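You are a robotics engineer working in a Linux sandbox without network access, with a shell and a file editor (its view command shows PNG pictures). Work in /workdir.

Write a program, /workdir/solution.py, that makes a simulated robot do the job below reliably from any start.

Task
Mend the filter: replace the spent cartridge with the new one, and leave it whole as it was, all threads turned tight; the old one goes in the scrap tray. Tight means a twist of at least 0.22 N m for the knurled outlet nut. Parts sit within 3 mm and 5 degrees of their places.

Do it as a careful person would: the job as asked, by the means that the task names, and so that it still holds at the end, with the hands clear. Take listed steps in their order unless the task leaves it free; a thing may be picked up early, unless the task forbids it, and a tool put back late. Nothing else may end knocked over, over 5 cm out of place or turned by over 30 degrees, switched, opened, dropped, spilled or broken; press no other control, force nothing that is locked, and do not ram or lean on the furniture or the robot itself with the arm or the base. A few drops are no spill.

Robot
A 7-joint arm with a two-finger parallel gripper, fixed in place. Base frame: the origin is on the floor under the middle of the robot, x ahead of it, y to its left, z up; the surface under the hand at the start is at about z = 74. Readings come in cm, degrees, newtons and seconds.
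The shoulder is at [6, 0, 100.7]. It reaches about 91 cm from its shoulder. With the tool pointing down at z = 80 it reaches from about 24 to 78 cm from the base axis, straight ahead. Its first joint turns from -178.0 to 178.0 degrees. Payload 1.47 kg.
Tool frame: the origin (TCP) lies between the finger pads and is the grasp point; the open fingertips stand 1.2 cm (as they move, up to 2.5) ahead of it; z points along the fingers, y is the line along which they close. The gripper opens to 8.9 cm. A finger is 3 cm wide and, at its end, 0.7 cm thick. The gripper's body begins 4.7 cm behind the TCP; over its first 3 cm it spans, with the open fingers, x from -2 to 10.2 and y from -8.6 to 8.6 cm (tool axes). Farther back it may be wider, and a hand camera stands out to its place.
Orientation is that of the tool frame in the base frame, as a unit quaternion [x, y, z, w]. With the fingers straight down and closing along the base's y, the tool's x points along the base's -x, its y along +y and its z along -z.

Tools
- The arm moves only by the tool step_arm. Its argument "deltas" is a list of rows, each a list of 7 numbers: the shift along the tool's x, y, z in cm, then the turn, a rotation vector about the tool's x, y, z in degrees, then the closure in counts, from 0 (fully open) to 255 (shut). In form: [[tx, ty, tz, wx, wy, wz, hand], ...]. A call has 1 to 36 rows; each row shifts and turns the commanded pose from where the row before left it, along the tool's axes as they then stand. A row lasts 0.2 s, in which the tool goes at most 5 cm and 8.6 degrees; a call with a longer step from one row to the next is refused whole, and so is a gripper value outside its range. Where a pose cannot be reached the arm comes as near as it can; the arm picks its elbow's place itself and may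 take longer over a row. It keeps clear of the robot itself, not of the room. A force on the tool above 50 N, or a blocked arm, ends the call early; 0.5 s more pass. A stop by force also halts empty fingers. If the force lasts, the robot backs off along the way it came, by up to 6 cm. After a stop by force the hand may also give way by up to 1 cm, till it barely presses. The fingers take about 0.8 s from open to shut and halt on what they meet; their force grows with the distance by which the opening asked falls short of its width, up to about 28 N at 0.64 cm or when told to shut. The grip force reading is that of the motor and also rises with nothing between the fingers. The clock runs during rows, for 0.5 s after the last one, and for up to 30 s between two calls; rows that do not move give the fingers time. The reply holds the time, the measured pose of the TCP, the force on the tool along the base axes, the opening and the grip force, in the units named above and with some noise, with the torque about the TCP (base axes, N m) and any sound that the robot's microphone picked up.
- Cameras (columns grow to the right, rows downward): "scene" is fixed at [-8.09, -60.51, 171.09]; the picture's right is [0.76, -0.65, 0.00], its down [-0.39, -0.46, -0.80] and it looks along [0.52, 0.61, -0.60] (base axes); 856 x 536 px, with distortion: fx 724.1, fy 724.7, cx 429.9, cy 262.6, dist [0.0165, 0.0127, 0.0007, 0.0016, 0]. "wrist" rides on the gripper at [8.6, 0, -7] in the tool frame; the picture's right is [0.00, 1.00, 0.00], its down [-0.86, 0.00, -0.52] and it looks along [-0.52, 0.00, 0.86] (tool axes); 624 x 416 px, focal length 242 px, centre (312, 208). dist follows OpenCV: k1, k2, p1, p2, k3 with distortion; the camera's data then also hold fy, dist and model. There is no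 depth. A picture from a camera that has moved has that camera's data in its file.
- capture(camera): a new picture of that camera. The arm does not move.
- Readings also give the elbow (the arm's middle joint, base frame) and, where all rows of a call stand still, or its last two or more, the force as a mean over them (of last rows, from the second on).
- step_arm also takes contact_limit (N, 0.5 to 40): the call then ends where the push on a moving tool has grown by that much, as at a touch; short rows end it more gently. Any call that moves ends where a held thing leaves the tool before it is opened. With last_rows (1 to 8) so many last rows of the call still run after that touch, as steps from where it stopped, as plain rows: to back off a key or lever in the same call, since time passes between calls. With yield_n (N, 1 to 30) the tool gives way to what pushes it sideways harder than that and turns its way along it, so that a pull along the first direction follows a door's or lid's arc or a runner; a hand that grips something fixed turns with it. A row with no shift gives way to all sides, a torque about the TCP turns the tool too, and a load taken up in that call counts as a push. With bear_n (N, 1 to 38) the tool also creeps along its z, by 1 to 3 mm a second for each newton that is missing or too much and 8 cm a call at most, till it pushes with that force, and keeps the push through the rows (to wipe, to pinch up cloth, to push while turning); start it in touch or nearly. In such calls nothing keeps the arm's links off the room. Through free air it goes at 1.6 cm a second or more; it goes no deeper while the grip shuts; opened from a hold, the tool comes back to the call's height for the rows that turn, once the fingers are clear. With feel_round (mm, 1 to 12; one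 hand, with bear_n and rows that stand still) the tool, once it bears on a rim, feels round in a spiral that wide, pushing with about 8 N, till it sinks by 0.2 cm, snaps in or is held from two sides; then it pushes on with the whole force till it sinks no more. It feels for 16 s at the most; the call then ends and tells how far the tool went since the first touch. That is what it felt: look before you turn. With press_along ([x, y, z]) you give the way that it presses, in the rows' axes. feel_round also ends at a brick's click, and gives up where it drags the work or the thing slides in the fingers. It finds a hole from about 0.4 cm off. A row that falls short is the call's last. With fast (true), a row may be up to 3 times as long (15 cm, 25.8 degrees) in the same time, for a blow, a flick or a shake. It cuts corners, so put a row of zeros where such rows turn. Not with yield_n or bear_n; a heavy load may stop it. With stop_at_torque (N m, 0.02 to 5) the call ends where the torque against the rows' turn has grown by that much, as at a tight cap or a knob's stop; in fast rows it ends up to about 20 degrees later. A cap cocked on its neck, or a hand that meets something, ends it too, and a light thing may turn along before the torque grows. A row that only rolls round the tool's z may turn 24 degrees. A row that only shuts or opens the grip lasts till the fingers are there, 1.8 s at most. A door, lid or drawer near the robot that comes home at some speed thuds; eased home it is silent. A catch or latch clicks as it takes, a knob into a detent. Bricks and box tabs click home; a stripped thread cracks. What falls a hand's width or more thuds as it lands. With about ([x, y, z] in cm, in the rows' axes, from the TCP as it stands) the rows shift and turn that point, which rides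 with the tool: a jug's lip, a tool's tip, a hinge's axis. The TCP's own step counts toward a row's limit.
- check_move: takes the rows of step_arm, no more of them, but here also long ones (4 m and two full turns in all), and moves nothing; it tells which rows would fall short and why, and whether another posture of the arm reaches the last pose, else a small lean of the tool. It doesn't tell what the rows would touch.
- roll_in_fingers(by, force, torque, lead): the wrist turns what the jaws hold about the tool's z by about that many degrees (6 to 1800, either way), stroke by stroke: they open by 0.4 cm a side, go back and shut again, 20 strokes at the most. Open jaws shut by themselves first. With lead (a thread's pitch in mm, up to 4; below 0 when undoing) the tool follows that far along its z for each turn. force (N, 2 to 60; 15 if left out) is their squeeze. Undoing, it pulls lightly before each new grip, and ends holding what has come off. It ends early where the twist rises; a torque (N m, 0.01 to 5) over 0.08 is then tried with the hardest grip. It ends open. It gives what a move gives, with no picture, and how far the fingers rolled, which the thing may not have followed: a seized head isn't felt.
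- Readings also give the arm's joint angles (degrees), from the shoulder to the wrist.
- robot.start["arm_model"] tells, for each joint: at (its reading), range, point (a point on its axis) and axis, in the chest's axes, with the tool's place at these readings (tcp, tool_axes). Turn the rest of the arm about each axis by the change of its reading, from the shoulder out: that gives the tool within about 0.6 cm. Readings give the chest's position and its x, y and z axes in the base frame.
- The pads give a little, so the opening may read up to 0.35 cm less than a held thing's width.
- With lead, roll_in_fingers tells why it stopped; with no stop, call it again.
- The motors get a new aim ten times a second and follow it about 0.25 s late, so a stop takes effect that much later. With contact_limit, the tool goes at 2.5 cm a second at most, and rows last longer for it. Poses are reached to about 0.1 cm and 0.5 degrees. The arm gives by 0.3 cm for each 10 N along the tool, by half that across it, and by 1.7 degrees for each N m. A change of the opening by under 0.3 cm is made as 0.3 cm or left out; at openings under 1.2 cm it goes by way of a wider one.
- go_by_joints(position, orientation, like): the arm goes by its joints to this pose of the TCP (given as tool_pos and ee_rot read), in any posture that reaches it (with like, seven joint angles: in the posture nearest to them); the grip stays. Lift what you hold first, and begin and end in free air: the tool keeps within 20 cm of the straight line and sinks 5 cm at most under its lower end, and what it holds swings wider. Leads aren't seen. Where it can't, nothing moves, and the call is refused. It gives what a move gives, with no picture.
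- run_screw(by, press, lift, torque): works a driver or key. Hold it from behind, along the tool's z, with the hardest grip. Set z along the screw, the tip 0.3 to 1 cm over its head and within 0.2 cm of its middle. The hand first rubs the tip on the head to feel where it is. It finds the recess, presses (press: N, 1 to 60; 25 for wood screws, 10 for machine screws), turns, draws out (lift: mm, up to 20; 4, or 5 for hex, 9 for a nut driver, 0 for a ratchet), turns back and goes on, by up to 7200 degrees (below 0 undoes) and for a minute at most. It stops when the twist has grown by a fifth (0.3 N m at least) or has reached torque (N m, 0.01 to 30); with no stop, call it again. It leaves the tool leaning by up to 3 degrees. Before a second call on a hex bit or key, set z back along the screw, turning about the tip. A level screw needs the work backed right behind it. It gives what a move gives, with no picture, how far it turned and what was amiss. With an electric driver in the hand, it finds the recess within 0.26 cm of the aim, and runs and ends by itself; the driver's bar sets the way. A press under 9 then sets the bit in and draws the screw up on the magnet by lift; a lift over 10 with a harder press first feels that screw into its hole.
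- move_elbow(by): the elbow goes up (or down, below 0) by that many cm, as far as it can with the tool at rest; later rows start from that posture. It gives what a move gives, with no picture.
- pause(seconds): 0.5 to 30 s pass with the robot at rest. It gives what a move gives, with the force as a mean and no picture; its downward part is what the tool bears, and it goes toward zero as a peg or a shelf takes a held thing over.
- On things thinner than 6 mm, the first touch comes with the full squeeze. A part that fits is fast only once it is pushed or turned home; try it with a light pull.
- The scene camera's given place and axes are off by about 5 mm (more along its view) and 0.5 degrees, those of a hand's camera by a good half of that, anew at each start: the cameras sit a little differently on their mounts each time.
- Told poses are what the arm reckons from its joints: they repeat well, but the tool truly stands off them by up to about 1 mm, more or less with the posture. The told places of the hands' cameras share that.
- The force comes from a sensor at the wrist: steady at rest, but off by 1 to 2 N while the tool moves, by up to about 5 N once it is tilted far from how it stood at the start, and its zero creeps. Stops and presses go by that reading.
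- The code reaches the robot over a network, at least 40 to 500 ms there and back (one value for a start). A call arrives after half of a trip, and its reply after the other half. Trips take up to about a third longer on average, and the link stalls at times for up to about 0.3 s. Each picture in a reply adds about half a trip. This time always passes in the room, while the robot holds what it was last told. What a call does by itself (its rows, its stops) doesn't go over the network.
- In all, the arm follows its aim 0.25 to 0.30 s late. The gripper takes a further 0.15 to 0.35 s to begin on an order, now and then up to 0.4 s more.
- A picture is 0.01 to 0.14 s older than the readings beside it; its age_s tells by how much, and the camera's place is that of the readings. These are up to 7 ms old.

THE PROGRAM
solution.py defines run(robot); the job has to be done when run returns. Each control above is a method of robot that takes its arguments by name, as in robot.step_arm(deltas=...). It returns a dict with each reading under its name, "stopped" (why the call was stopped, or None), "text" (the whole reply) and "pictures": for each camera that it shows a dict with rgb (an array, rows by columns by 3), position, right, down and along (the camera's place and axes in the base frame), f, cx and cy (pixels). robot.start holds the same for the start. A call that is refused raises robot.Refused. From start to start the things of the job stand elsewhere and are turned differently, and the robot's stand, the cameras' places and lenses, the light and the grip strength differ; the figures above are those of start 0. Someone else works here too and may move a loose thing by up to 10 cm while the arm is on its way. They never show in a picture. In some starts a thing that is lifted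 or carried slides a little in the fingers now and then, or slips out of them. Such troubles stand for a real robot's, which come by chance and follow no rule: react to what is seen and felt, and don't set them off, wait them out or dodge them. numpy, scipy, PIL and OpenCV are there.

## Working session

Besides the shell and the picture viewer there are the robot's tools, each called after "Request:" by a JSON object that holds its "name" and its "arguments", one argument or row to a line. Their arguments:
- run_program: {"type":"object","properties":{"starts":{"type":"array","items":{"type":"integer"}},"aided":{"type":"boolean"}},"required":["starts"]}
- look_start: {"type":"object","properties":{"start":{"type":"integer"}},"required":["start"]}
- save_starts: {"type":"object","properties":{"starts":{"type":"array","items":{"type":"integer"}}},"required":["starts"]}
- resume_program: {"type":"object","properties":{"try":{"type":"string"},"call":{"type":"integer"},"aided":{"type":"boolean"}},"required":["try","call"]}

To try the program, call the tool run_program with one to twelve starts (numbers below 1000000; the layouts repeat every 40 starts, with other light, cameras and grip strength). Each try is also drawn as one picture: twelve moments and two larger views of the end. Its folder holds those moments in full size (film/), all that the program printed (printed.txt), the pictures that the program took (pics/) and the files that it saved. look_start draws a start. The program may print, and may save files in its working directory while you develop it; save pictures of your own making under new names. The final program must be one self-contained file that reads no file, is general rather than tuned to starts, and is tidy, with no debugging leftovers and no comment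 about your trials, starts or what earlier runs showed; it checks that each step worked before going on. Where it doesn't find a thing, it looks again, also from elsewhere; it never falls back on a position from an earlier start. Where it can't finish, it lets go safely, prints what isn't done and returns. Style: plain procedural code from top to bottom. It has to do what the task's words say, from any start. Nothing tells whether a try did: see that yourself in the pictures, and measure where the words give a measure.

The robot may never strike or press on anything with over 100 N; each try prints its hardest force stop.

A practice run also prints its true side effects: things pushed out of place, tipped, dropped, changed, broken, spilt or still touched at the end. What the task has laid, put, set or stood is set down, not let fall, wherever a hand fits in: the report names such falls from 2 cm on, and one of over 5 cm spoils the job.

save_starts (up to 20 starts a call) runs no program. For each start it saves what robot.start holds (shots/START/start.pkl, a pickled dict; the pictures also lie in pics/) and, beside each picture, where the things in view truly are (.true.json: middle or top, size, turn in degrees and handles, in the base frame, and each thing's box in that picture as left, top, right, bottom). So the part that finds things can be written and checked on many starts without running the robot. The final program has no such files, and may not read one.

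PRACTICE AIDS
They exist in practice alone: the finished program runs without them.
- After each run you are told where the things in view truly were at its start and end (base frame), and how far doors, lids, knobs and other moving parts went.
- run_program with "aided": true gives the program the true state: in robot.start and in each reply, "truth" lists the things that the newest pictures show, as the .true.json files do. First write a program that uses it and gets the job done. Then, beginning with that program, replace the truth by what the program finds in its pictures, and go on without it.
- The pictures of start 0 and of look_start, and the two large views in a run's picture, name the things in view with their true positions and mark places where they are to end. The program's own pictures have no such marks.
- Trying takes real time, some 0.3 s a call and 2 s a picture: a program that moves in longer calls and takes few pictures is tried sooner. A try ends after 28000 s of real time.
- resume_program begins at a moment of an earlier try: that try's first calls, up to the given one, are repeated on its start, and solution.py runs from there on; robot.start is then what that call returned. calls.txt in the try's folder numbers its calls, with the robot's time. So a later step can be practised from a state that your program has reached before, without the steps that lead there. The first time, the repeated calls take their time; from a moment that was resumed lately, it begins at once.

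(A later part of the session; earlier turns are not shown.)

```bash
cd /workdir && ls && wc -l src/* && cat src/a_head.py src/b_vision.py
```

```text
__pycache__
dev
pics
runs
shots
solution.py
src
start0
tab.py
tab.txt
   85 src/a_head.py
  366 src/b_vision.py
  198 src/c_arm.py
  140 src/d_plan.py
  149 src/e_find.py
  240 src/f_handle.py
  129 src/g_run.py
 1307 total
"""Mend the shower filter: take it apart, swap the cartridge and build it up again.

Lengths are in cm, angles in degrees and forces in N, all in the robot's base frame.
"""
from types import SimpleNamespace

import cv2
import numpy as np
from scipy.ndimage import map_coordinates
from scipy.optimize import least_squares
from scipy.spatial.transform import Rotation

UP = np.array([0.0, 0.0, 1.0])
COMPASS = np.array([[np.cos(a), np.sin(a), 0.0] for a in np.arange(16) * np.pi / 8])
SHOULDER = np.array([6.0, 0.0])
CAMERA = np.array([8.6, 0.0, -7.0])  # in the tool frame
TABLE = 74.0
TRAY_FLOOR = TABLE + 0.4
PLATE_TOP = TABLE + 0.6
ROD_TIP = TABLE + 15.15
TIGHT = 0.33  # N m, with a margin over what the job asks
LEAN = 47.0  # with the fingers leaning so, the hand camera looks straight down on what they hold


def describe(name, radius, height, seat, tone, light, walls=None, rims=None, two_way=True):
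    """A round part: its walls (radius, from, to) and rims (radius, level) count from its middle.

    seat is the height of its foot over the table in the whole filter. tone is its hue against
    the table's, as log(R/G) and log(B/G), and light the range of its log brightness likewise.
    """
    half = height / 2
    return SimpleNamespace(name=name, radius=radius, height=height, seat=TABLE + seat,
                           tone=np.array(tone), light=light, two_way=two_way,
                           walls=walls or [(radius, -half, half)],
                           rims=[(0.66, half), (0.66, -half)] if rims is None else rims,
                           centre=None, axis=UP, on_rod=False, flat=True, misses=0)


NUT = describe("outlet nut", 1.7, 2.3, 14.1, (0.16, 0.10), (-0.9, 0.7), two_way=False,
               walls=[(1.7, -1.15, 0.2), (0.95, 0.25, 1.15)], rims=[(0.55, 1.15), (0.45, -1.15)])
HOUSING = describe("housing", 2.75, 10.2, 3.9, (-0.06, 0.06), (-0.7, -0.08), two_way=False,
                   walls=[(2.75, -5.1, 4.9)], rims=[])
PLEATED = describe("pleated ring", 2.04, 1.7, 11.7, (-0.19, 0.50), (-1.4, 0.3))
MINERAL = describe("mineral ring", 2.04, 2.2, 9.5, (0.57, -0.38), (-1.2, 0.3))
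MESH = describe("mesh ring", 2.04, 1.3, 8.2, (0.17, 0.09), (-1.1, 0.5))
SPENT = describe("spent cartridge", 2.04, 3.6, 4.6, (0.30, -0.14), (-1.5, 0.3))
NEW = describe("new cartridge", 2.04, 3.6, 4.6, (0.16, 0.11), (-2.5, 0.7))
ROD_END = describe("rod's end", 0.39, 0.02, 15.13, (0.16, 0.10), (-3.0, -0.4), rims=[])
PARTS = [NUT, HOUSING, PLEATED, MINERAL, MESH, SPENT, NEW]

arm = SimpleNamespace()    # the robot, its last reply and what it was last told
bench = SimpleNamespace()  # what has been found on the table


class Stuck(Exception):
    """The job cannot go on."""


class Mishap(Exception):
    """A step went wrong; the part has to be looked for and the step done again."""


def level(angle):
    """The horizontal unit vector of a heading."""
    return np.array([np.cos(np.radians(angle)), np.sin(np.radians(angle)), 0.0])


def heading_of(vector):
    return np.degrees(np.arctan2(vector[1], vector[0]))


def outward(point):
    """The heading from the shoulder to a point."""
    return heading_of(point[:2] - SHOULDER)


def at_height(point, z):
    return np.array([point[0], point[1], z], float)


def apart(a, b):
    """The horizontal distance between points."""
    return np.linalg.norm(np.asarray(a)[..., :2] - np.asarray(b)[..., :2], axis=-1)


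# ---------------------------------------------------------------- pictures

def prepare(picture, shift=0.0):
    """A picture with its colours taken against the green table's, its edges and its camera."""
    rgb = cv2.GaussianBlur(picture["rgb"].astype(np.float32), (0, 0), 0.7)
    red, green, blue = np.moveaxis(np.log(rgb + 8), 2, 0)
    tone = np.dstack([red - green, blue - green, green])
    table = (red + blue - 2 * green < -0.2) & (red < green - 0.05) & (blue < green - 0.02) & (green > 4.2)
    if not table.any():
        table[:] = True
    tone -= np.median(tone[table], axis=0)
    dx, dy = cv2.Sobel(rgb, -1, 1, 0) / 8, cv2.Sobel(rgb, -1, 0, 1) / 8
    edges = np.dstack([(dx * dx - dy * dy).mean(2), (2 * dx * dy).mean(2)])
    patches = cv2.connectedComponents((tone[..., 2] < -0.9).astype(np.uint8))[1]
    hand = np.isin(patches, patches[-len(rgb) // 8:]) & (patches > 0)
    hand[-len(rgb) // 20:] = True
    return SimpleNamespace(
        hand=cv2.dilate(hand.astype(np.uint8), np.ones((5, 5))) > 0,
        rgb=rgb, tone=tone, edges=cv2.GaussianBlur(edges, (0, 0), 0.8),
        table=(np.linalg.norm(tone[..., :2], axis=2) < 0.1) & (tone[..., 2] > -0.9),
        eye=np.array(picture["position"]) + shift,
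        axes=np.array([picture["right"], picture["down"], picture["along"]]),
        focal=np.array([picture["f"], picture.get("fy", picture["f"])]),
        middle=np.array([picture["cx"], picture["cy"]]),
        dist=np.array(picture.get("dist", np.zeros(5)), float))


def project(view, points):
    """The pixels (column, row) of points."""
    local = (points - view.eye) @ view.axes.T
    depth = np.maximum(local[..., 2], 0.01)
    x, y = np.clip(local[..., 0] / depth, -2, 2), np.clip(local[..., 1] / depth, -2, 2)
    if view.dist.any():
        k1, k2, p1, p2, k3 = view.dist
        r2 = x * x + y * y
        gain = 1 + r2 * (k1 + r2 * (k2 + r2 * k3))
        x, y = (x * gain + 2 * p1 * x * y + p2 * (r2 + 2 * x * x),
                y * gain + 2 * p2 * x * y + p1 * (r2 + 2 * y * y))
    return np.stack([x, y], -1) * view.focal + view.middle


def pick(image, pixels):
    """The image's values at pixels, zero outside it."""
    column, row = np.moveaxis(np.rint(pixels).astype(int), -1, 0)
    inside = (column >= 0) & (column < image.shape[1]) & (row >= 0) & (row < image.shape[0])
    values = image[row * inside, column * inside]
    values[~inside] = 0
    return values


def grid(middle, reach, step):
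    """A level square grid of points round a middle, in rows."""
    ticks = np.arange(-round(reach / step), round(reach / step) + 1) * step
    return middle + np.stack([*np.meshgrid(ticks, ticks), np.zeros((len(ticks),) * 2)], -1)


def spokes(view, centres, axes, angles):
    """Unit vectors round each axis, from the camera's side on, and the camera's distance from it."""
    to_eye = view.eye - centres + 1e-4
    front = to_eye - axes * np.sum(to_eye * axes, -1, keepdims=True)
    distance = np.linalg.norm(front, axis=-1, keepdims=True)
    front = (front / distance)[:, None]
    side = np.cross(axes[:, None], front)
    return np.cos(angles)[..., None] * front + np.sin(angles)[..., None] * side, distance


def outline(view, part, centres, axes, count):
    """Points on the part's edges for each pose, the steps between them and which of them show."""
    centre, axis = centres[:, None], axes[:, None]
    radial, distance = spokes(view, centres, axes, np.arange(count) * 2 * np.pi / count)
    eye_level = np.sum((view.eye - centre) * axis, -1)
    points, steps, shown = [], [], []
    circles = [(radius, height, np.sign(height), False) for radius, height in part.rims]
    for radius, low, high in part.walls:
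        in_sight = (low < 0) | (eye_level > -0.4 * distance)  # from below, the nut's body hides its boss
        circles += [(radius, low, -(low < 0), in_sight), (radius, high, 1, in_sight)]
        graze = np.arccos(np.minimum(radius / distance, 1)) * np.repeat([1, -1], count // 4)
        heights = np.tile(np.linspace(low, high, count // 4 + 2)[1:-1], 2)
        points.append(centre + radius * spokes(view, centres, axes, graze)[0] + heights[:, None] * axis)
        steps.append(np.broadcast_to(axis * (high - low) / (count // 4), points[-1].shape))
        shown.append((graze != 0) & in_sight)
    for radius, height, facing, walled in circles:
        points.append(centre + radius * radial + height * axis)
        steps.append(np.cross(axis, radial) * 2 * np.pi * radius / count)
        wall_shows = np.sum((view.eye - centre) * radial, -1) > radius
        shown.append((facing * (eye_level - height) > 0) | (wall_shows & walled))
    return np.concatenate(points, 1), np.concatenate(steps, 1), np.concatenate(shown, 1)


def trace(view, points, steps):
    """The pixels of edge points, the edges' normals there and the lengths they stand for."""
    pixels = project(view, points)
    run = (project(view, points + steps / 100) - pixels) * 100
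    length = np.linalg.norm(run, axis=-1) + 1e-9
    return pixels, run[..., ::-1] * [1, -1] / length[..., None], length


def colour_map(view, part):
    """How well each pixel has the part's colour, from 0 to 1."""
    spread = 0.05 + 0.25 * np.linalg.norm(part.tone)
    hue = np.exp(-np.sum((view.tone[..., :2] - part.tone) ** 2, -1) / spread ** 2 / 2)
    return hue * (view.tone[..., 2] > part.light[0]) * (view.tone[..., 2] < part.light[1])


def colour_match(view, colours, part, centres, axes):
    """For each pose, how well the part's faces that show have its colour."""
    radius, low, high = part.walls[0]
    centre, axis = centres[:, None], axes[:, None]
    radial = spokes(view, centres, axes, np.arange(12) * np.pi / 6)[0]
    faces = [(0.75 * radius, low, -axis, radius), (0.75 * radius, high, axis, radius)]
    faces += [(radius, low + share * (high - low), radial, 2 * (high - low) / 3) for share in (0.15, 0.5, 0.85)]
    total = weight = 1e-9
    for spoke, height, normal, area in faces:
        points = centre + spoke * radial + height * axis
        to_eye = view.eye - points
        seen = area * np.maximum(np.sum(to_eye * normal, -1), 0) / np.linalg.norm(to_eye, axis=-1)
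        total = total + np.sum(seen * pick(colours, project(view, points)), -1)
        weight = weight + np.sum(seen, -1)
    return total / weight


def edge_match(view, part, centres, axes):
    """For each pose, how much of the part's outline runs along edges of the picture."""
    points, steps, shown = outline(view, part, centres, axes, 24)
    pixels, normals, length = trace(view, points, steps)
    nx, ny = normals[..., 0], normals[..., 1]
    edges = pick(view.edges, pixels)
    strength = np.sqrt(np.maximum(edges[..., 0] * (nx * nx - ny * ny) + edges[..., 1] * 2 * nx * ny, 0))
    return np.sum(length * shown * strength / (strength + 4), -1) / np.sum(length * shown, -1)


def edge_offsets(view, pixels, normals):
    """How far along its normal each pixel is from the nearest clear edge, and if there is one."""
    ticks = np.arange(-4, 4.1, 0.5)
    line = pixels[:, None] + ticks[:, None] * normals[:, None]
    profile = np.stack([map_coordinates(view.rgb[..., c], [line[..., 1], line[..., 0]], order=1, mode="nearest")
                        for c in range(3)], -1)
    slope = np.sqrt(np.mean((profile[:, 2:] - profile[:, :-2]) ** 2, -1))
    before, here, after = slope[:, :-2], slope[:, 1:-1], slope[:, 2:]
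    peaks = (here >= before) * (here > after) * (here > 1.8) * np.sqrt(here) * np.exp(-ticks[2:-2] ** 2 / 8)
    best = np.arange(len(pixels)), peaks.argmax(1)
    fraction = (after - before) / np.maximum(2 * here - before - after, 1e-6) / 4
    found = peaks[best] > 0
    return (ticks[2:-2][best[1]] + fraction[best]) * found, found


def refine(view, part, centre, axis, free):
    """Fit a pose to the picture's edges; free picks from shifts (0 to 2) and turns (3 to 5).

    Gives the pose, the share of the outline that then lies on edges, and the outline's length.
    """
    def moved(change, points):
        step = np.zeros(6)
        step[free] = change
        return centre + step[:3] + Rotation.from_rotvec(step[3:] / 3).apply(points - centre)

    def misses(change):
        across = np.sum((project(view, moved(change, points)) - pixels) * normals, -1) - offsets
        return np.concatenate([across * weight, change])

    for rounds_left in (4, 3, 2, 1, 0):
        points, steps, shown = outline(view, part, centre[None], axis[None], 64)
        points = points[shown]
        pixels, normals, length = trace(view, points, steps[shown])
        offsets, found = edge_offsets(view, pixels, normals)
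        weight = found * np.sqrt(length / length.max())
        if rounds_left:
            change = least_squares(misses, np.zeros(len(free)), loss="cauchy", f_scale=0.5).x
            centre, tip = moved(change, np.array([centre, centre + axis]))
            axis = tip - centre
    return centre, axis, np.sum(length * found * np.exp(-offsets ** 2 / 2)) / np.sum(length), np.sum(length)


def best_pose(view, colours, part, centres, axes, free):
    """The best of many poses of a part, refined: its centre, its axis and a score from 0 to 1."""
    blocks = np.array_split(np.arange(len(centres)), len(centres) // 4000 + 1)
    colour = np.concatenate([colour_match(view, colours, part, centres[b], axes[b]) for b in blocks])
    keep = np.argsort(-colour)[:6000]
    centres, axes = centres[keep], axes[keep]
    rough = edge_match(view, part, centres, axes) * np.sqrt(colour[keep] + 0.05)
    fits = []
    for _ in range(3):
        i = rough.argmax()
        centre, axis, support, length = refine(view, part, centres[i], axes[i], free)
        hue = colour_match(view, colours, part, centre[None], axis[None])[0]
        fits.append(SimpleNamespace(centre=centre, axis=axis, support=support, length=length, hue=hue,
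                                    score=support * min(1, 0.2 + 1.6 * hue)))
        rough[(np.linalg.norm(centres - centres[i], axis=1) < 0.5) & (axes @ axes[i] > 0.95)] = -1
    return max(fits, key=lambda fit: fit.score)


def see_upright(view, part, centre, reach, rise=0.0):
    """The part upright near a place; with rise, its height may differ by that much too."""
    step = 1.2 * (np.linalg.norm(view.eye - centre - UP * part.height / 2)) / view.focal[0]
    sight = (view.eye - centre) / (view.eye - centre)[2]
    lifts = np.arange(-round(rise / step / 4), round(rise / step / 4) + 1) * step * 4
    centres = np.concatenate([grid(centre + sight * lift, reach, step).reshape(-1, 3) for lift in lifts])
    colours = np.ones(view.table.shape) if part is HOUSING else colour_map(view, part)
    return best_pose(view, colours, part, centres, np.tile(UP, (len(centres), 1)), [0, 1, 2] if rise else [0, 1])


def filter_mask(view):
    """The pixels that the filter's column covers."""
    mask = np.zeros(view.table.shape, np.uint8)
    for radius, top in ((2.6, stack_top()), (0.8, ROD_TIP)):
        ends = [at_height(bench.rod, z) + radius * COMPASS for z in (TABLE + 3, top)]
        cv2.fillConvexPoly(mask, cv2.convexHull(project(view, np.concatenate(ends)).astype(np.int32)), 1)
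    return mask > 0


def rim(centre, axis, radius):
    """Points on a circle round an axis."""
    across = np.cross(axis, [0.36, 0.48, 0.8])
    across /= np.linalg.norm(across)
    return centre + radius * COMPASS[:, :2] @ [across, np.cross(axis, across)]


def hang(part, axis):
    """How far a part reaches below its middle."""
    return max(radius * np.hypot(axis[0], axis[1]) - height * axis[2]
               for radius, *ends in part.walls for height in ends)


def shape_match(view, colours, part, fit):
    """How well a pose's silhouette leaves out the table and takes in the part's colour."""
    mask = np.zeros(view.table.shape, np.uint8)
    for radius, *ends in part.walls:
        points = np.concatenate([rim(fit.centre + height * fit.axis, fit.axis, radius) for height in ends])
        cv2.fillConvexPoly(mask, cv2.convexHull(np.rint(project(view, points)).astype(np.int32)), 1)
    depth = cv2.distanceTransform(mask, cv2.DIST_L2, 3) - cv2.distanceTransform(1 - mask, cv2.DIST_L2, 3)
    band = 1 + 0.5 * view.focal[0] / np.linalg.norm(view.eye - fit.centre)
    inside, outside = (depth > 1.5) & (depth < 1.5 + band), (depth < -1.5) & (depth > -1.5 - band)
    if not inside.any():
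        return 0.0
    see_through = 0 if part is HOUSING else view.table[inside].mean()
    return np.clip(1.15 - 0.6 * colours[outside].mean() - 1.5 * see_through, 0, 1)


def resting_axes(part, step):
    """The part's axes for each way in which it can rest; the nut also rests aslant on its boss."""
    def all_round(slope, turn):
        return [np.sqrt(1 - slope ** 2) * level(angle) + slope * UP for angle in np.arange(0, turn, step)]

    return [[UP], all_round(0, 360), all_round(-0.62, 360), [-UP]] if part is NUT else [[UP], all_round(0, 180)]


def see_loose(view, part, around, reach, ruled_out=()):
    """The part near a place on the table, standing or lying; None if nothing has its colour."""
    around = at_height(around, floor_at(around) + 2)
    pixel = np.linalg.norm(view.eye - around) / view.focal[0]
    colours = colour_map(view, part) * ~view.hand * ~filter_mask(view)
    spots = grid(around, reach, 1.3 * pixel).reshape(-1, 3)
    spots = spots[pick(cv2.blur(colours, (int(2.5 / pixel),) * 2), project(view, spots)) > 0.15]
    spots = spots[on_table(spots)]
    for point in ruled_out:
        spots = spots[apart(spots, point) > 2.5]
    if not len(spots):
        return None

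    def round_about(image, points, radius):
        return pick(image, project(view, points[..., None, :] + radius * COMPASS)).mean(-1)

    size = np.hypot(part.radius, part.height / 2)
    promise = round_about(colours, spots, 0.6 * part.radius) + round_about(colours, spots, 0.2)
    promise *= 0.3 + round_about(view.table * (1 - colours), spots, size + 1.2)
    spots = spots[np.argsort(-promise)[:3000]]
    sight = (view.eye - spots) / (view.eye - spots)[:, 2:]
    fits = []
    for axes in resting_axes(part, np.degrees(2 * pixel / size)):
        centres = np.repeat(spots + sight * (hang(part, axes[0]) - 2), len(axes), 0)
        fit = best_pose(view, colours, part, centres, np.tile(axes, (len(spots), 1)), [0, 1, 5])
        fit.shape = shape_match(view, colours, part, fit)
        fit.score *= fit.shape
        fit.alone = round_about(view.table, fit.centre, size + 1.2)
        fits.append(fit)
    view.fits = fits
    return max(fits, key=lambda fit: (fit.score - 0.45) * fit.length)


def patches_of(mask, least):
    """The connected patches of a mask that have so many pixels, as masks, the largest first."""
    _, labels, stats, _ = cv2.connectedComponentsWithStats(mask.astype(np.uint8))
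    order = 1 + np.argsort(-stats[1:, cv2.CC_STAT_AREA])
    return [labels == i for i in order if stats[i, cv2.CC_STAT_AREA] >= least]


def see_plates(view):
    """Blue patches of the base plate's size with table all round, as (score, middle)."""
    step = 0.4
    points = grid(at_height(SHOULDER, PLATE_TOP), 90, step)
    pixels = project(view, points)
    tone, table = pick(view.tone, pixels), pick(view.table, pixels)
    blue = (tone[..., 1] > 0.22) & (tone[..., 1] - tone[..., 0] > 0.3) & (apart(points, SHOULDER) < 85)
    found = []
    for patch in patches_of(cv2.morphologyEx(blue.astype(np.uint8), cv2.MORPH_CLOSE, np.ones((5, 5))), 100):
        core = cv2.morphologyEx(patch.astype(np.uint8), cv2.MORPH_OPEN, np.ones((3, 3))) > 0
        border = (cv2.dilate(patch.astype(np.uint8), np.ones((15, 15))) > 0) & ~patch
        size = np.exp(-np.log(patch.sum() * step ** 2 / 90) ** 2)
        if core.any():
            found.append((size * table[border].mean(), points[core].mean(0)))
    return [entry for entry in found if entry[0] > 0.1]


def see_tray(view, around):
    """The middle, heading and seen area of the red tray near a place, or None."""
    step = 0.25
    points = grid(at_height(around, TABLE + 2.2), 50, step)
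    tone = pick(view.tone, project(view, points))
    red = (tone[..., 0] > 0.4) & (tone[..., 1] > -0.15)
    for patch in patches_of(red, 60 / step ** 2):
        middle, sides, angle = cv2.minAreaRect(points[patch][:, :2].astype(np.float32))
        if 12.5 < max(sides) < 17.5 and 9.5 < min(sides) < 14.5:
            return SimpleNamespace(middle=at_height(middle, TRAY_FLOOR), heading=angle + 90 * (sides[1] > sides[0]))
    return None


def see_back(view):
    """Points along the foot of what stands behind the filter: the leaflet or the wall."""
    depths = np.arange(-5, 55, 0.5)
    feet = []
    for aside in np.arange(-45, 45.1, 1.5):
        line = at_height(bench.rod, TABLE) + aside * bench.left + depths[:, None] * bench.ahead
        tone = pick(view.tone, project(view, line))
        pale = (np.linalg.norm(tone[:, :2] - NEW.tone, axis=1) < 0.09) & (tone[:, 2] > -0.7)
        pale &= apart(line, bench.rod) > 7
        printed = np.linalg.norm(tone[:, :2], axis=1) > 0.1
        starts = [i for i in range(len(depths) - 18) if pale[i:i + 3].all() and printed[i:i + 18].mean() > 0.85]
        if starts:
            feet.append(line[starts[0]])
    return np.array(feet).reshape(-1, 3)


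# ---------------------------------------------------------------- what stands where

def on_table(points):
    """Which points are within reach and not behind the leaflet's foot."""
    free = (apart(points, SHOULDER) < 88) & ((points - bench.rod) @ bench.ahead > -46)
    for foot in bench.back:
        offset = points - foot
        free &= (np.abs(offset @ bench.left) > 1.6) | (offset @ bench.ahead < 0)
    return free


def within(point, rectangle, half_length, half_width):
    offset = point - rectangle.middle
    return ((np.abs(offset @ level(rectangle.heading)) < half_length)
            & (np.abs(offset @ level(rectangle.heading + 90)) < half_width))


def bare_table(points):
    """Which points are well clear of the base plate and the tray."""
    return (apart(points, bench.rod) > 10.5) & ~within(points, bench.tray, 9.5, 8.0)


def floor_at(point):
    """The height of what a loose part rests on at a place."""
    if bench.tray and within(point, bench.tray, 7.0, 5.5):
        return TRAY_FLOOR
    return PLATE_TOP if apart(point, bench.rod) < 6.0 else TABLE


def stack_top():
    """The height of the filter's column without its rod."""
    return max([NEW.seat] + [part.seat + part.height for part in PARTS if part.on_rod])
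```

```bash
cd /workdir && cat src/c_arm.py src/d_plan.py src/e_find.py
```

```text
# ---------------------------------------------------------------- the arm

def pose(point, heading, lean):
    """A pose of the tool: its fingers lean from straight down toward a heading, camera side up."""
    ahead, sin, cos = level(heading), np.sin(np.radians(lean)), np.cos(np.radians(lean))
    x, z = cos * ahead + sin * UP, sin * ahead - cos * UP
    return SimpleNamespace(point=np.array(point, float), heading=heading, lean=lean,
                           turn=np.column_stack([x, np.cross(z, x), z]))


def shifted(start, shift):
    return SimpleNamespace(**{**vars(start), "point": start.point + shift})


def raised(start, z):
    return shifted(start, UP * (z - start.point[2]))


def way(start, goal, step):
    """The poses on the way from one pose to another, in steps that a row can take."""
    swing = abs(goal.heading - start.heading) + abs(goal.lean - start.lean)
    count = max(1, int(np.ceil(max(np.linalg.norm(goal.point - start.point) / step, swing / 7))))
    return [pose(*(a + (b - a) * share for a, b in ((start.point, goal.point), (start.heading, goal.heading),
                                                    (start.lean, goal.lean))))
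            for share in np.arange(1, count + 1) / count]


def rows_through(poses):
    """The rows that lead from the commanded pose through these poses."""
    return [[*(a.turn.T @ (b.point - a.point)).tolist(),
             *Rotation.from_matrix(a.turn.T @ b.turn).as_rotvec(degrees=True).tolist(), arm.closure]
            for a, b in zip([arm.aim] + poses, poses)]


def tool_point():
    return np.array(arm.reply["tool_pos"], float)


def tool_turn():
    return Rotation.from_quat(arm.reply["ee_rot"]).as_matrix()


def force():
    return np.array(arm.reply["force"], float)


def twist_off(goal):
    """The angle between the tool as it stands and a pose."""
    return np.degrees(Rotation.from_matrix(tool_turn().T @ goal.turn).magnitude())


def take_up_pose():
    """Take the measured pose for the commanded one; its heading counts the turn that the wrist has made."""
    turn = tool_turn()
    wound = outward(tool_point()) - 0.7 * arm.reply["joint angles"][6]
    heading = wound + (heading_of(turn[:, 1]) + 90 - wound + 180) % 360 - 180
    arm.aim = pose(tool_point(), heading, np.degrees(np.arcsin(turn[2, 0])))
    arm.aim.turn = turn


def send(rows, **options):
    """Run rows; gives why they were stopped, if they were."""
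    arm.reply = arm.robot.step_arm(deltas=rows, **options)
    return arm.reply["stopped"]


def check_hold():
    """A part that has left the fingers is a mishap."""
    if arm.held and arm.reply["finger_force"] < 5:
        part, arm.held = arm.held, None
        part.centre = at_height(tool_point(), TABLE)
        raise Mishap(f"the {part.name} slipped out")


def move(goal, step=3.0, touch=None):
    """Go straight to a pose; with touch, end where the push grows by that much. True if it got there."""
    poses = way(arm.aim, goal, step)
    options = {"contact_limit": touch} if touch else {}
    for first in range(0, len(poses), 36):
        leg = poses[first:first + 36]
        stopped = send(rows_through(leg), **options)
        if stopped and "on the row" in stopped:
            arm.aim = min(way(arm.aim, leg[-1], 0.02), key=lambda p: np.linalg.norm(p.point - tool_point()))
        elif stopped:
            take_up_pose()
        else:
            arm.aim = leg[-1]
        check_hold()
        if stopped:
            return False
    return True


def go(goal, step=3.0):
    """Go to a pose through free air and make sure that the tool is there."""
    for _ in range(3):
        if not move(goal, step):
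            raise Mishap("the arm met something on its way")
        if np.linalg.norm(tool_point() - goal.point) < 0.25 and twist_off(goal) < 1.0:
            return
        take_up_pose()
    raise Mishap("the arm cannot take the pose")


def settle(point):
    """Bring the tool finely over a point."""
    for _ in range(4):
        miss = at_height(point - tool_point(), 0)
        if np.linalg.norm(miss) < 0.04:
            break
        move(shifted(arm.aim, 0.8 * miss))


def reachable(poses):
    """Whether the arm can go through these poses from where it is, with reach to spare."""
    poses = [shifted(one, 1.5 * level(outward(one.point))) for one in poses]
    stops = [p for a, b in zip([arm.aim] + poses, poses) for p in way(a, b, 100)[::-6][::-1]]
    try:
        return "every row is in reach" in arm.robot.check_move(deltas=rows_through(stops))["text"]
    except arm.robot.Refused:
        return False


def set_gap(gap):
    """Open or shut the fingers to a gap and wait till they are there."""
    arm.closure = int(round(np.interp(gap, [0, 1.18, 2.59, 4.66, 6.81, 8.88], [255, 220, 180, 120, 60, 0])))
    send([[0, 0, 0, 0, 0, 0, arm.closure]] * 4)


def fingertips(gap):
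    """How far the fingertips stand ahead of the TCP at a gap."""
    return np.sqrt(5.5 ** 2 - (gap / 2 - 0.9) ** 2) - 3.0


def home_pose():
    """High over the table, short of the filter."""
    heading = outward(bench.rod)
    return pose(at_height(SHOULDER, TABLE + 28) + 48 * level(heading), heading, 30)


def go_home():
    """Take the home pose with the elbow swung out, which keeps the joints' axes from lining up."""
    home = home_pose()
    for side in (1, -1) if home.heading < 5 else (-1, 1):
        posture = [home.heading + 100 * side, 55, -117 * side, 133, 69 * side, 61, -46 * side]
        try:
            arm.reply = arm.robot.go_by_joints(position=home.point.tolist(), like=posture,
                                               orientation=Rotation.from_matrix(home.turn).as_quat().tolist())
        except arm.robot.Refused:
            continue
        arm.aim = home
        break
    else:
        move(home)
        arm.reply = arm.robot.move_elbow(by=TABLE + 45 - arm.reply["elbow"][2])
    check_hold()


def travel_height(part):
    """The TCP's height at which the fingers, and a part in them, pass over the filter."""
    return ROD_TIP + (9.4 if part is HOUSING else 5.0 if NUT.on_rod else 4.4)


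def rise():
    """Go straight up to the height for travel."""
    if arm.aim.point[2] < travel_height(arm.held):
        move(raised(arm.aim, travel_height(arm.held)), 1.5)


def withdraw():
    """Rise, draw back from the table and go home."""
    rise()
    move(home_pose(), 2.5)
    go_home()


def straighten():
    """Start from the home posture again if the elbow has wandered or the arm has wound itself up."""
    joints = np.abs(arm.reply["joint angles"])
    elbow_out = abs((arm.reply["elbow"] - at_height(SHOULDER, 0)) @ level(outward(tool_point()) + 90))
    if elbow_out < 19 or joints[1] > 85 or joints[::2].max() > 155 or twist_off(arm.aim) > 1.5:
        withdraw()


def photo(camera="wrist"):
    picture = arm.robot.capture(camera=camera)["pictures"][camera]
    return prepare(picture, tool_turn() @ arm.camera_error if camera == "wrist" else 0.0)


def look_from(point, z, lean=LEAN):
    """A picture with the hand camera at a height over a point."""
    reach = np.clip(apart(point, SHOULDER), 40, 82)
    goal = pose(at_height(SHOULDER, z) + reach * level(outward(point)), outward(point), lean)
    rise()
    go(shifted(goal, -goal.turn @ CAMERA))
    return photo()


# ---------------------------------------------------------------- room for the hand

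def surface(part, centre, axis):
    """Points all over a part."""
    heights = np.linspace(-part.height / 2, part.height / 2, int(part.height / 1.5) + 2)
    return np.concatenate([rim(centre + height * axis, axis, part.radius) for height in heights])


def obstacles(but):
    """Points on all that stands on the table, but for one part."""
    points = [at_height(bench.rod, z) + COMPASS * (3.6 if z < TABLE + 3 else 2.8 if z < stack_top() else 0.6)
              for z in np.arange(TABLE + 1, ROD_TIP + 1.5, 1.0)]
    points += [bench.back + z * (UP + 0.55 * bench.ahead) for z in range(0, 28, 2)]
    points += [surface(part, part.centre, part.axis) for part in PARTS
               if part is not but and part.centre is not None and not part.on_rod]
    along, across = 7.0 * level(bench.tray.heading), 5.5 * level(bench.tray.heading + 90)
    edge = np.linspace(-1, 1, 13)[:, None]
    for side in (-1, 1):
        for z in (1.0, 2.6):
            points += [bench.tray.middle + z * UP + edge * along + side * across,
                       bench.tray.middle + z * UP + edge * across + side * along]
    return np.concatenate(points)


def room(poses, gap, points):
    """The least distance between the hand, at any of these poses, and the points."""
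    tip, half = fingertips(gap), gap / 2
    boxes = np.array([[-1.5, 1.5, half, half + 1.1, tip - 1.8, tip],  # x, |y| and z in the tool frame
                      [-1.5, 1.5, half, half + 2.0, -1.5, tip - 1.8],
                      [-1.5, 1.5, half - 1.0, half + 4.0, -4.7, -1.5],
                      [-2.0, 2.5, 0.0, 7.5, -7.7, -4.7],
                      [2.5, 10.6, 0.0, 3.0, -11.0, -5.5],
                      [-6.0, 5.0, 0.0, 5.5, -34.0, -9.0]])
    least = np.inf
    for one in poses:
        local = (points - one.point) @ one.turn
        local[:, 1] = np.abs(local[:, 1])
        outside = np.maximum(boxes[:, None, 0::2] - local, local - boxes[:, None, 1::2])
        least = min(least, np.linalg.norm(np.maximum(outside, 0), axis=2).min())
    return least


def opening(part):
    return 2 * part.radius + 1.6


def grasp_pose(part, centre, axis, heading, lean):
    """The tool's pose for holding a part across its diameter, the fingers just off what it rests on."""
    sin, cos = abs(np.sin(np.radians(lean))), np.cos(np.radians(lean))
    fingers = 2.4 * cos + 1.5 * sin + 0.25
    floor = centre[2] - hang(part, axis)
    if abs(axis[2]) < 0.9:
        point = centre + axis * {"housing": 2.9, "outlet nut": -0.45}.get(part.name, 0)
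        return pose(at_height(point, floor + max(fingers, part.radius + 0.3)), heading, lean)
    height = {"housing": 8.0 + 0.7 * (lean < 30), "new cartridge": 3.2, "spent cartridge": 3.2}.get(part.name, 0)
    return pose(at_height(centre, floor + max(height, fingers)) - 0.7 * lean / LEAN * level(heading), heading, lean)


def working_lean(part):
    return 0 if part is NUT else LEAN


def grasp_choices(part):
    """Headings, leans and the leans at which to let go, the best first.

    A part that lies is turned on the way till it stands or will drop onto its foot; one that stands
    on its head is laid down first.
    """
    out = outward(part.centre)
    if part.axis[2] > 0.9:
        choices = [(out + turn, working_lean(part), working_lean(part)) for turn in (0, 20, -20, 40, -40, 60, -60)]
        return choices + [(out + turn * side, lean, lean) for turn in range(0, 151, 15) for side in (1, -1)
                          for lean in (25, 0, LEAN)]
    if part.axis[2] < -0.9:
        return [(out + turn * side, lean, -30) for lean in (55, 40) for turn in range(0, 91, 15) for side in (1, -1)]
    most = 75 if part is HOUSING else 57
    choices = []
    for top in (part.axis, -part.axis)[:1 + part.two_way]:
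        for forward in (1, -1):
            turn = (heading_of(top * forward) - out + 180) % 360 - 180
            for lean in (-30, -15, 0, 20, 40, 55):
                upright = lean + forward * np.degrees(np.arccos(top[2]))
                final = np.clip(upright, -30, most)
                short = abs(upright - final)
                if abs(turn) < 150 and short <= (15 if part.height > 3 else 35):
                    choices.append((short + abs(turn) / 10, out + turn, lean, final))
                if abs(turn) < 150 and lean >= 0:
                    choices.append((100 + lean + abs(turn) / 10, out + turn, lean, None))
    return [choice[1:] for choice in sorted(choices, key=lambda choice: choice[0])]


def plan_grasp(part):
    """The way down to a loose part and the lean at which to let it go (None: it stays lying).

    The more often the part has been missed, the more of the first ways are passed over.
    """
    points, plans = obstacles(part), []
    for margin, gap in ((0.7, opening(part)), (0.1, opening(part) - 0.7)):
        for heading, lean, final in grasp_choices(part):
            grasp = grasp_pose(part, part.centre, part.axis, heading, lean)
            high = raised(grasp, travel_height(part))
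            low = [pose(high.point, outward(high.point), 30), shifted(grasp, 8 * UP)]
            for path in ([high], low):
                poses = [p for a, b in zip(path, path[1:] + [grasp]) for p in way(a, b, 1.5)]
                if room(poses, gap, points) > margin and reachable(path + [grasp]):
                    plans.append(SimpleNamespace(path=path, grasp=grasp, gap=gap, final=final))
                    if len(plans) > 2 * max(0, part.misses - 1):
                        return plans[-1]
    if not plans:
        raise Mishap(f"there is no room to grasp the {part.name}")
    return plans[part.misses % len(plans)]


def work_poses(but):
    """The hand's poses at the filter, the tray and the loose parts, which are to stay free."""
    places = [(NEW, at_height(bench.rod, NEW.seat + 1.8)), (SPENT, bench.tray.middle + 1.8 * UP)]
    places += [(part, part.centre) for part in PARTS
               if part is not but and part.centre is not None and not part.on_rod]
    return [grasp_pose(part, centre, UP, outward(centre), LEAN) for part, centre in places]


def free_spot(part, lean, lying=False):
    """The nearest place where a part can be set down clear of all else."""
    spots = grid(at_height(bench.rod, TABLE), 40, 2).reshape(-1, 3)
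    reach = apart(spots, SHOULDER)
    spots = spots[(reach > 43) & (reach < (53 if lying or lean < 0 else 66)) & on_table(spots + 8 * bench.ahead)]
    spots = spots[on_table(spots - 12 * bench.ahead) & bare_table(spots)]
    points, others = obstacles(part), work_poses(part)
    standing = np.concatenate([points[points[:, 2] < TABLE + 4], np.reshape(bench.taken, (-1, 3))])
    space = apart(spots[:, None], standing).min(1)
    cost = apart(spots, bench.rod) + 3 * np.maximum(0, (12 if part is HOUSING or lying else 9) - space)
    for spot in spots[np.argsort(cost)][space[np.argsort(cost)] > 5]:
        centre = spot + UP * part.height / 2
        poses = [grasp_pose(part, centre, UP, outward(spot), one) for one in (lean, working_lean(part))]
        poses = [shifted(one, UP * z) for one in poses for z in (0, 3, 6)]
        if room(poses, opening(part), points) > 2 and room(others, 6, surface(part, centre, UP)) > 2.5:
            return spot
    raise Stuck(f"there is no room on the table for the {part.name}")


# ---------------------------------------------------------------- finding things

def seat_centre(part):
    return at_height(bench.rod, part.seat + part.height / 2)


def set_rod(point):
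    bench.rod = at_height(point, ROD_TIP)
    bench.ahead, bench.left = level(outward(point)), level(outward(point) + 90)


def filter_guesses():
    """Places where the filter may stand: from the first pictures, then from a look round."""
    found = [entry for picture in arm.robot.start["pictures"].values() for entry in see_plates(prepare(picture))]
    yield from (middle for _, middle in sorted(found, key=lambda entry: -entry[0]))
    first = outward(tool_point())
    for turn in (0, 40, -40):
        set_rod(at_height(SHOULDER, 0) + 60 * level(first + turn))
        go_home()
        found = see_plates(photo()) + see_plates(photo("scene"))
        yield from (middle for _, middle in sorted(found, key=lambda entry: -entry[0]))


def find_filter():
    """Find the filter's axis by its nut, and what stands behind it."""
    for guess in filter_guesses():
        set_rod(guess)
        go_home()
        view = look_from(guess, TABLE + 38)
        nut = see_upright(view, NUT, seat_centre(NUT), 5)
        if nut.score > 0.6:
            set_rod(nut.centre)
            bench.back = see_back(view)
            return
    raise Stuck("the filter was not found")


def calibrate():
    """Find the nut's axis from two opposite sides, and from that the hand camera's true place."""
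    view = look_from(bench.rod, travel_height(None) + 11.1)
    above, turn = see_upright(view, NUT, seat_centre(NUT), 1, 0.8), tool_turn()
    sides = []
    for side in (90, -90):
        go(pose(at_height(above.centre, travel_height(None)), outward(bench.rod), 0))
        go(pose(arm.aim.point, outward(bench.rod) + side, 0))
        sides.append(see_upright(photo(), NUT, at_height(above.centre, seat_centre(NUT)[2]), 1.2))
    if above.score < 0.6 or min(side.score for side in sides) < 0.4:
        raise Mishap("the nut was not seen clearly")
    set_rod((sides[0].centre + sides[1].centre) / 2)
    arm.camera_error = arm.camera_error + turn.T @ (seat_centre(NUT) - above.centre)


def survey():
    """Pictures of the table from one place after another."""
    straighten()
    set_gap(8.9)
    for back, aside in ((14, 0), (14, 22), (14, -22), (30, 0), (0, 14), (0, -14), (4, 40), (4, -40)):
        yield look_from(bench.rod - back * bench.ahead + aside * bench.left, TABLE + 40, 38)
    yield photo("scene")


def find_tray():
    """Find the tray: where it last was, or else anywhere."""
    if bench.tray:
        tray = see_tray(look_from(bench.tray.middle - 13 * level(outward(bench.tray.middle)), TABLE + 33), bench.rod)
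        if tray:
            bench.tray = tray
            return
    for view in [photo("scene")] if arm.held else survey():
        tray = see_tray(view, bench.rod)
        if tray:
            bench.tray = tray
            return
    raise Mishap("the scrap tray was not found")


def see_on_rod(view, part):
    """The part's middle if it is on the rod, in its seat or stuck above it, else None."""
    seat = seat_centre(part)
    doubt = {"outlet nut": 0.5, "housing": 0.6, "pleated ring": 0.9}.get(part.name, 1.5)  # of the height as seen
    for lift in np.arange(0.2, ROD_TIP - part.seat + 0.7, 1.4):
        fit = see_upright(view, part, seat + lift * UP, 0.4, 0.7)
        over = fit.centre[2] - seat[2]
        if fit.score > 0.55 + 0.1 * (lift > 2) and apart(fit.centre, bench.rod) < 0.45 and over > -0.6:
            return seat + UP * (over - 0.3) * (over > doubt)
    return None


def closed_end_match(view, centre, axis):
    """How clearly the housing's hole shows at that end of its axis."""
    end = describe("hole", 0.57, 0.02, 0, (0, 0), (0, 0), rims=[])
    if abs(axis[2]) > 0.5:
        return max(edge_match(view, end, grid(centre + 5.0 * axis, 0.1, 0.05).reshape(-1, 3), np.tile(UP, (25, 1))))
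    across = np.cross(axis, UP)
    line = centre + np.arange(4.3, 5.6, 0.1)[:, None, None] * axis + np.array([-1.2, -0.3, 0, 0.3, 1.2])[:, None] * across
    light = pick(view.tone, project(view, line))[..., 2]
    return np.max(light[:, [0, 4]].min(1) - light[:, 1:4].mean(1))


def look_closely(part, place, reach):
    """Look for a loose part from over a place; notes its pose and gives True if it is there."""
    others = [other.centre for other in PARTS if other is not part and other.centre is not None and not other.on_rod]
    for _ in range(3):
        view = look_from(place, travel_height(None) + 11.1)
        fit = see_loose(view, part, place, reach, others)
        if not fit or fit.score < 0.45:
            return False
        if apart(fit.centre, place) < 2.5:
            break
        place, reach = fit.centre, 3
    if fit.score < 0.6:
        return False
    if part is HOUSING:
        fit.axis = max(fit.axis, -fit.axis, key=lambda axis: closed_end_match(view, fit.centre, axis))
    part.centre, part.axis, part.on_rod = fit.centre, fit.axis, False
    part.flat = fit.support > 0.8 or bare_table(fit.centre)
    return True


def locate(part):
    """Find a part again: on the rod, near its last place or anywhere on the table."""
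    straighten()
    set_gap(8.9)
    if part.on_rod or (part.centre is not None and apart(part.centre, bench.rod) < 4):
        centre = see_on_rod(look_from(bench.rod, travel_height(None) + 11.1), part)
        if centre is not None:
            part.centre, part.axis, part.on_rod = centre, UP, True
            return
    part.on_rod = False
    if part.centre is not None and look_closely(part, part.centre, 12):
        return
    others = [other.centre for other in PARTS if other is not part and other.centre is not None]
    doubtful = []
    for view in survey():
        fit = see_loose(view, part, bench.rod - 8 * bench.ahead, 48, others)
        if fit and fit.score * fit.alone > 0.5:
            if look_closely(part, fit.centre, 3):
                return
            others.append(fit.centre)
        elif fit:
            doubtful.append(fit)
    places = [fit.centre for fit in sorted(doubtful, key=lambda fit: -fit.score * (0.3 + fit.alone))[:4]]
    for place in places + list(bench.rod + 6 * COMPASS[::4]) + [bench.tray.middle]:
        if look_closely(part, place, 6):
            return
    part.centre = bench.rod
    raise Mishap(f"the {part.name} was not found")
```

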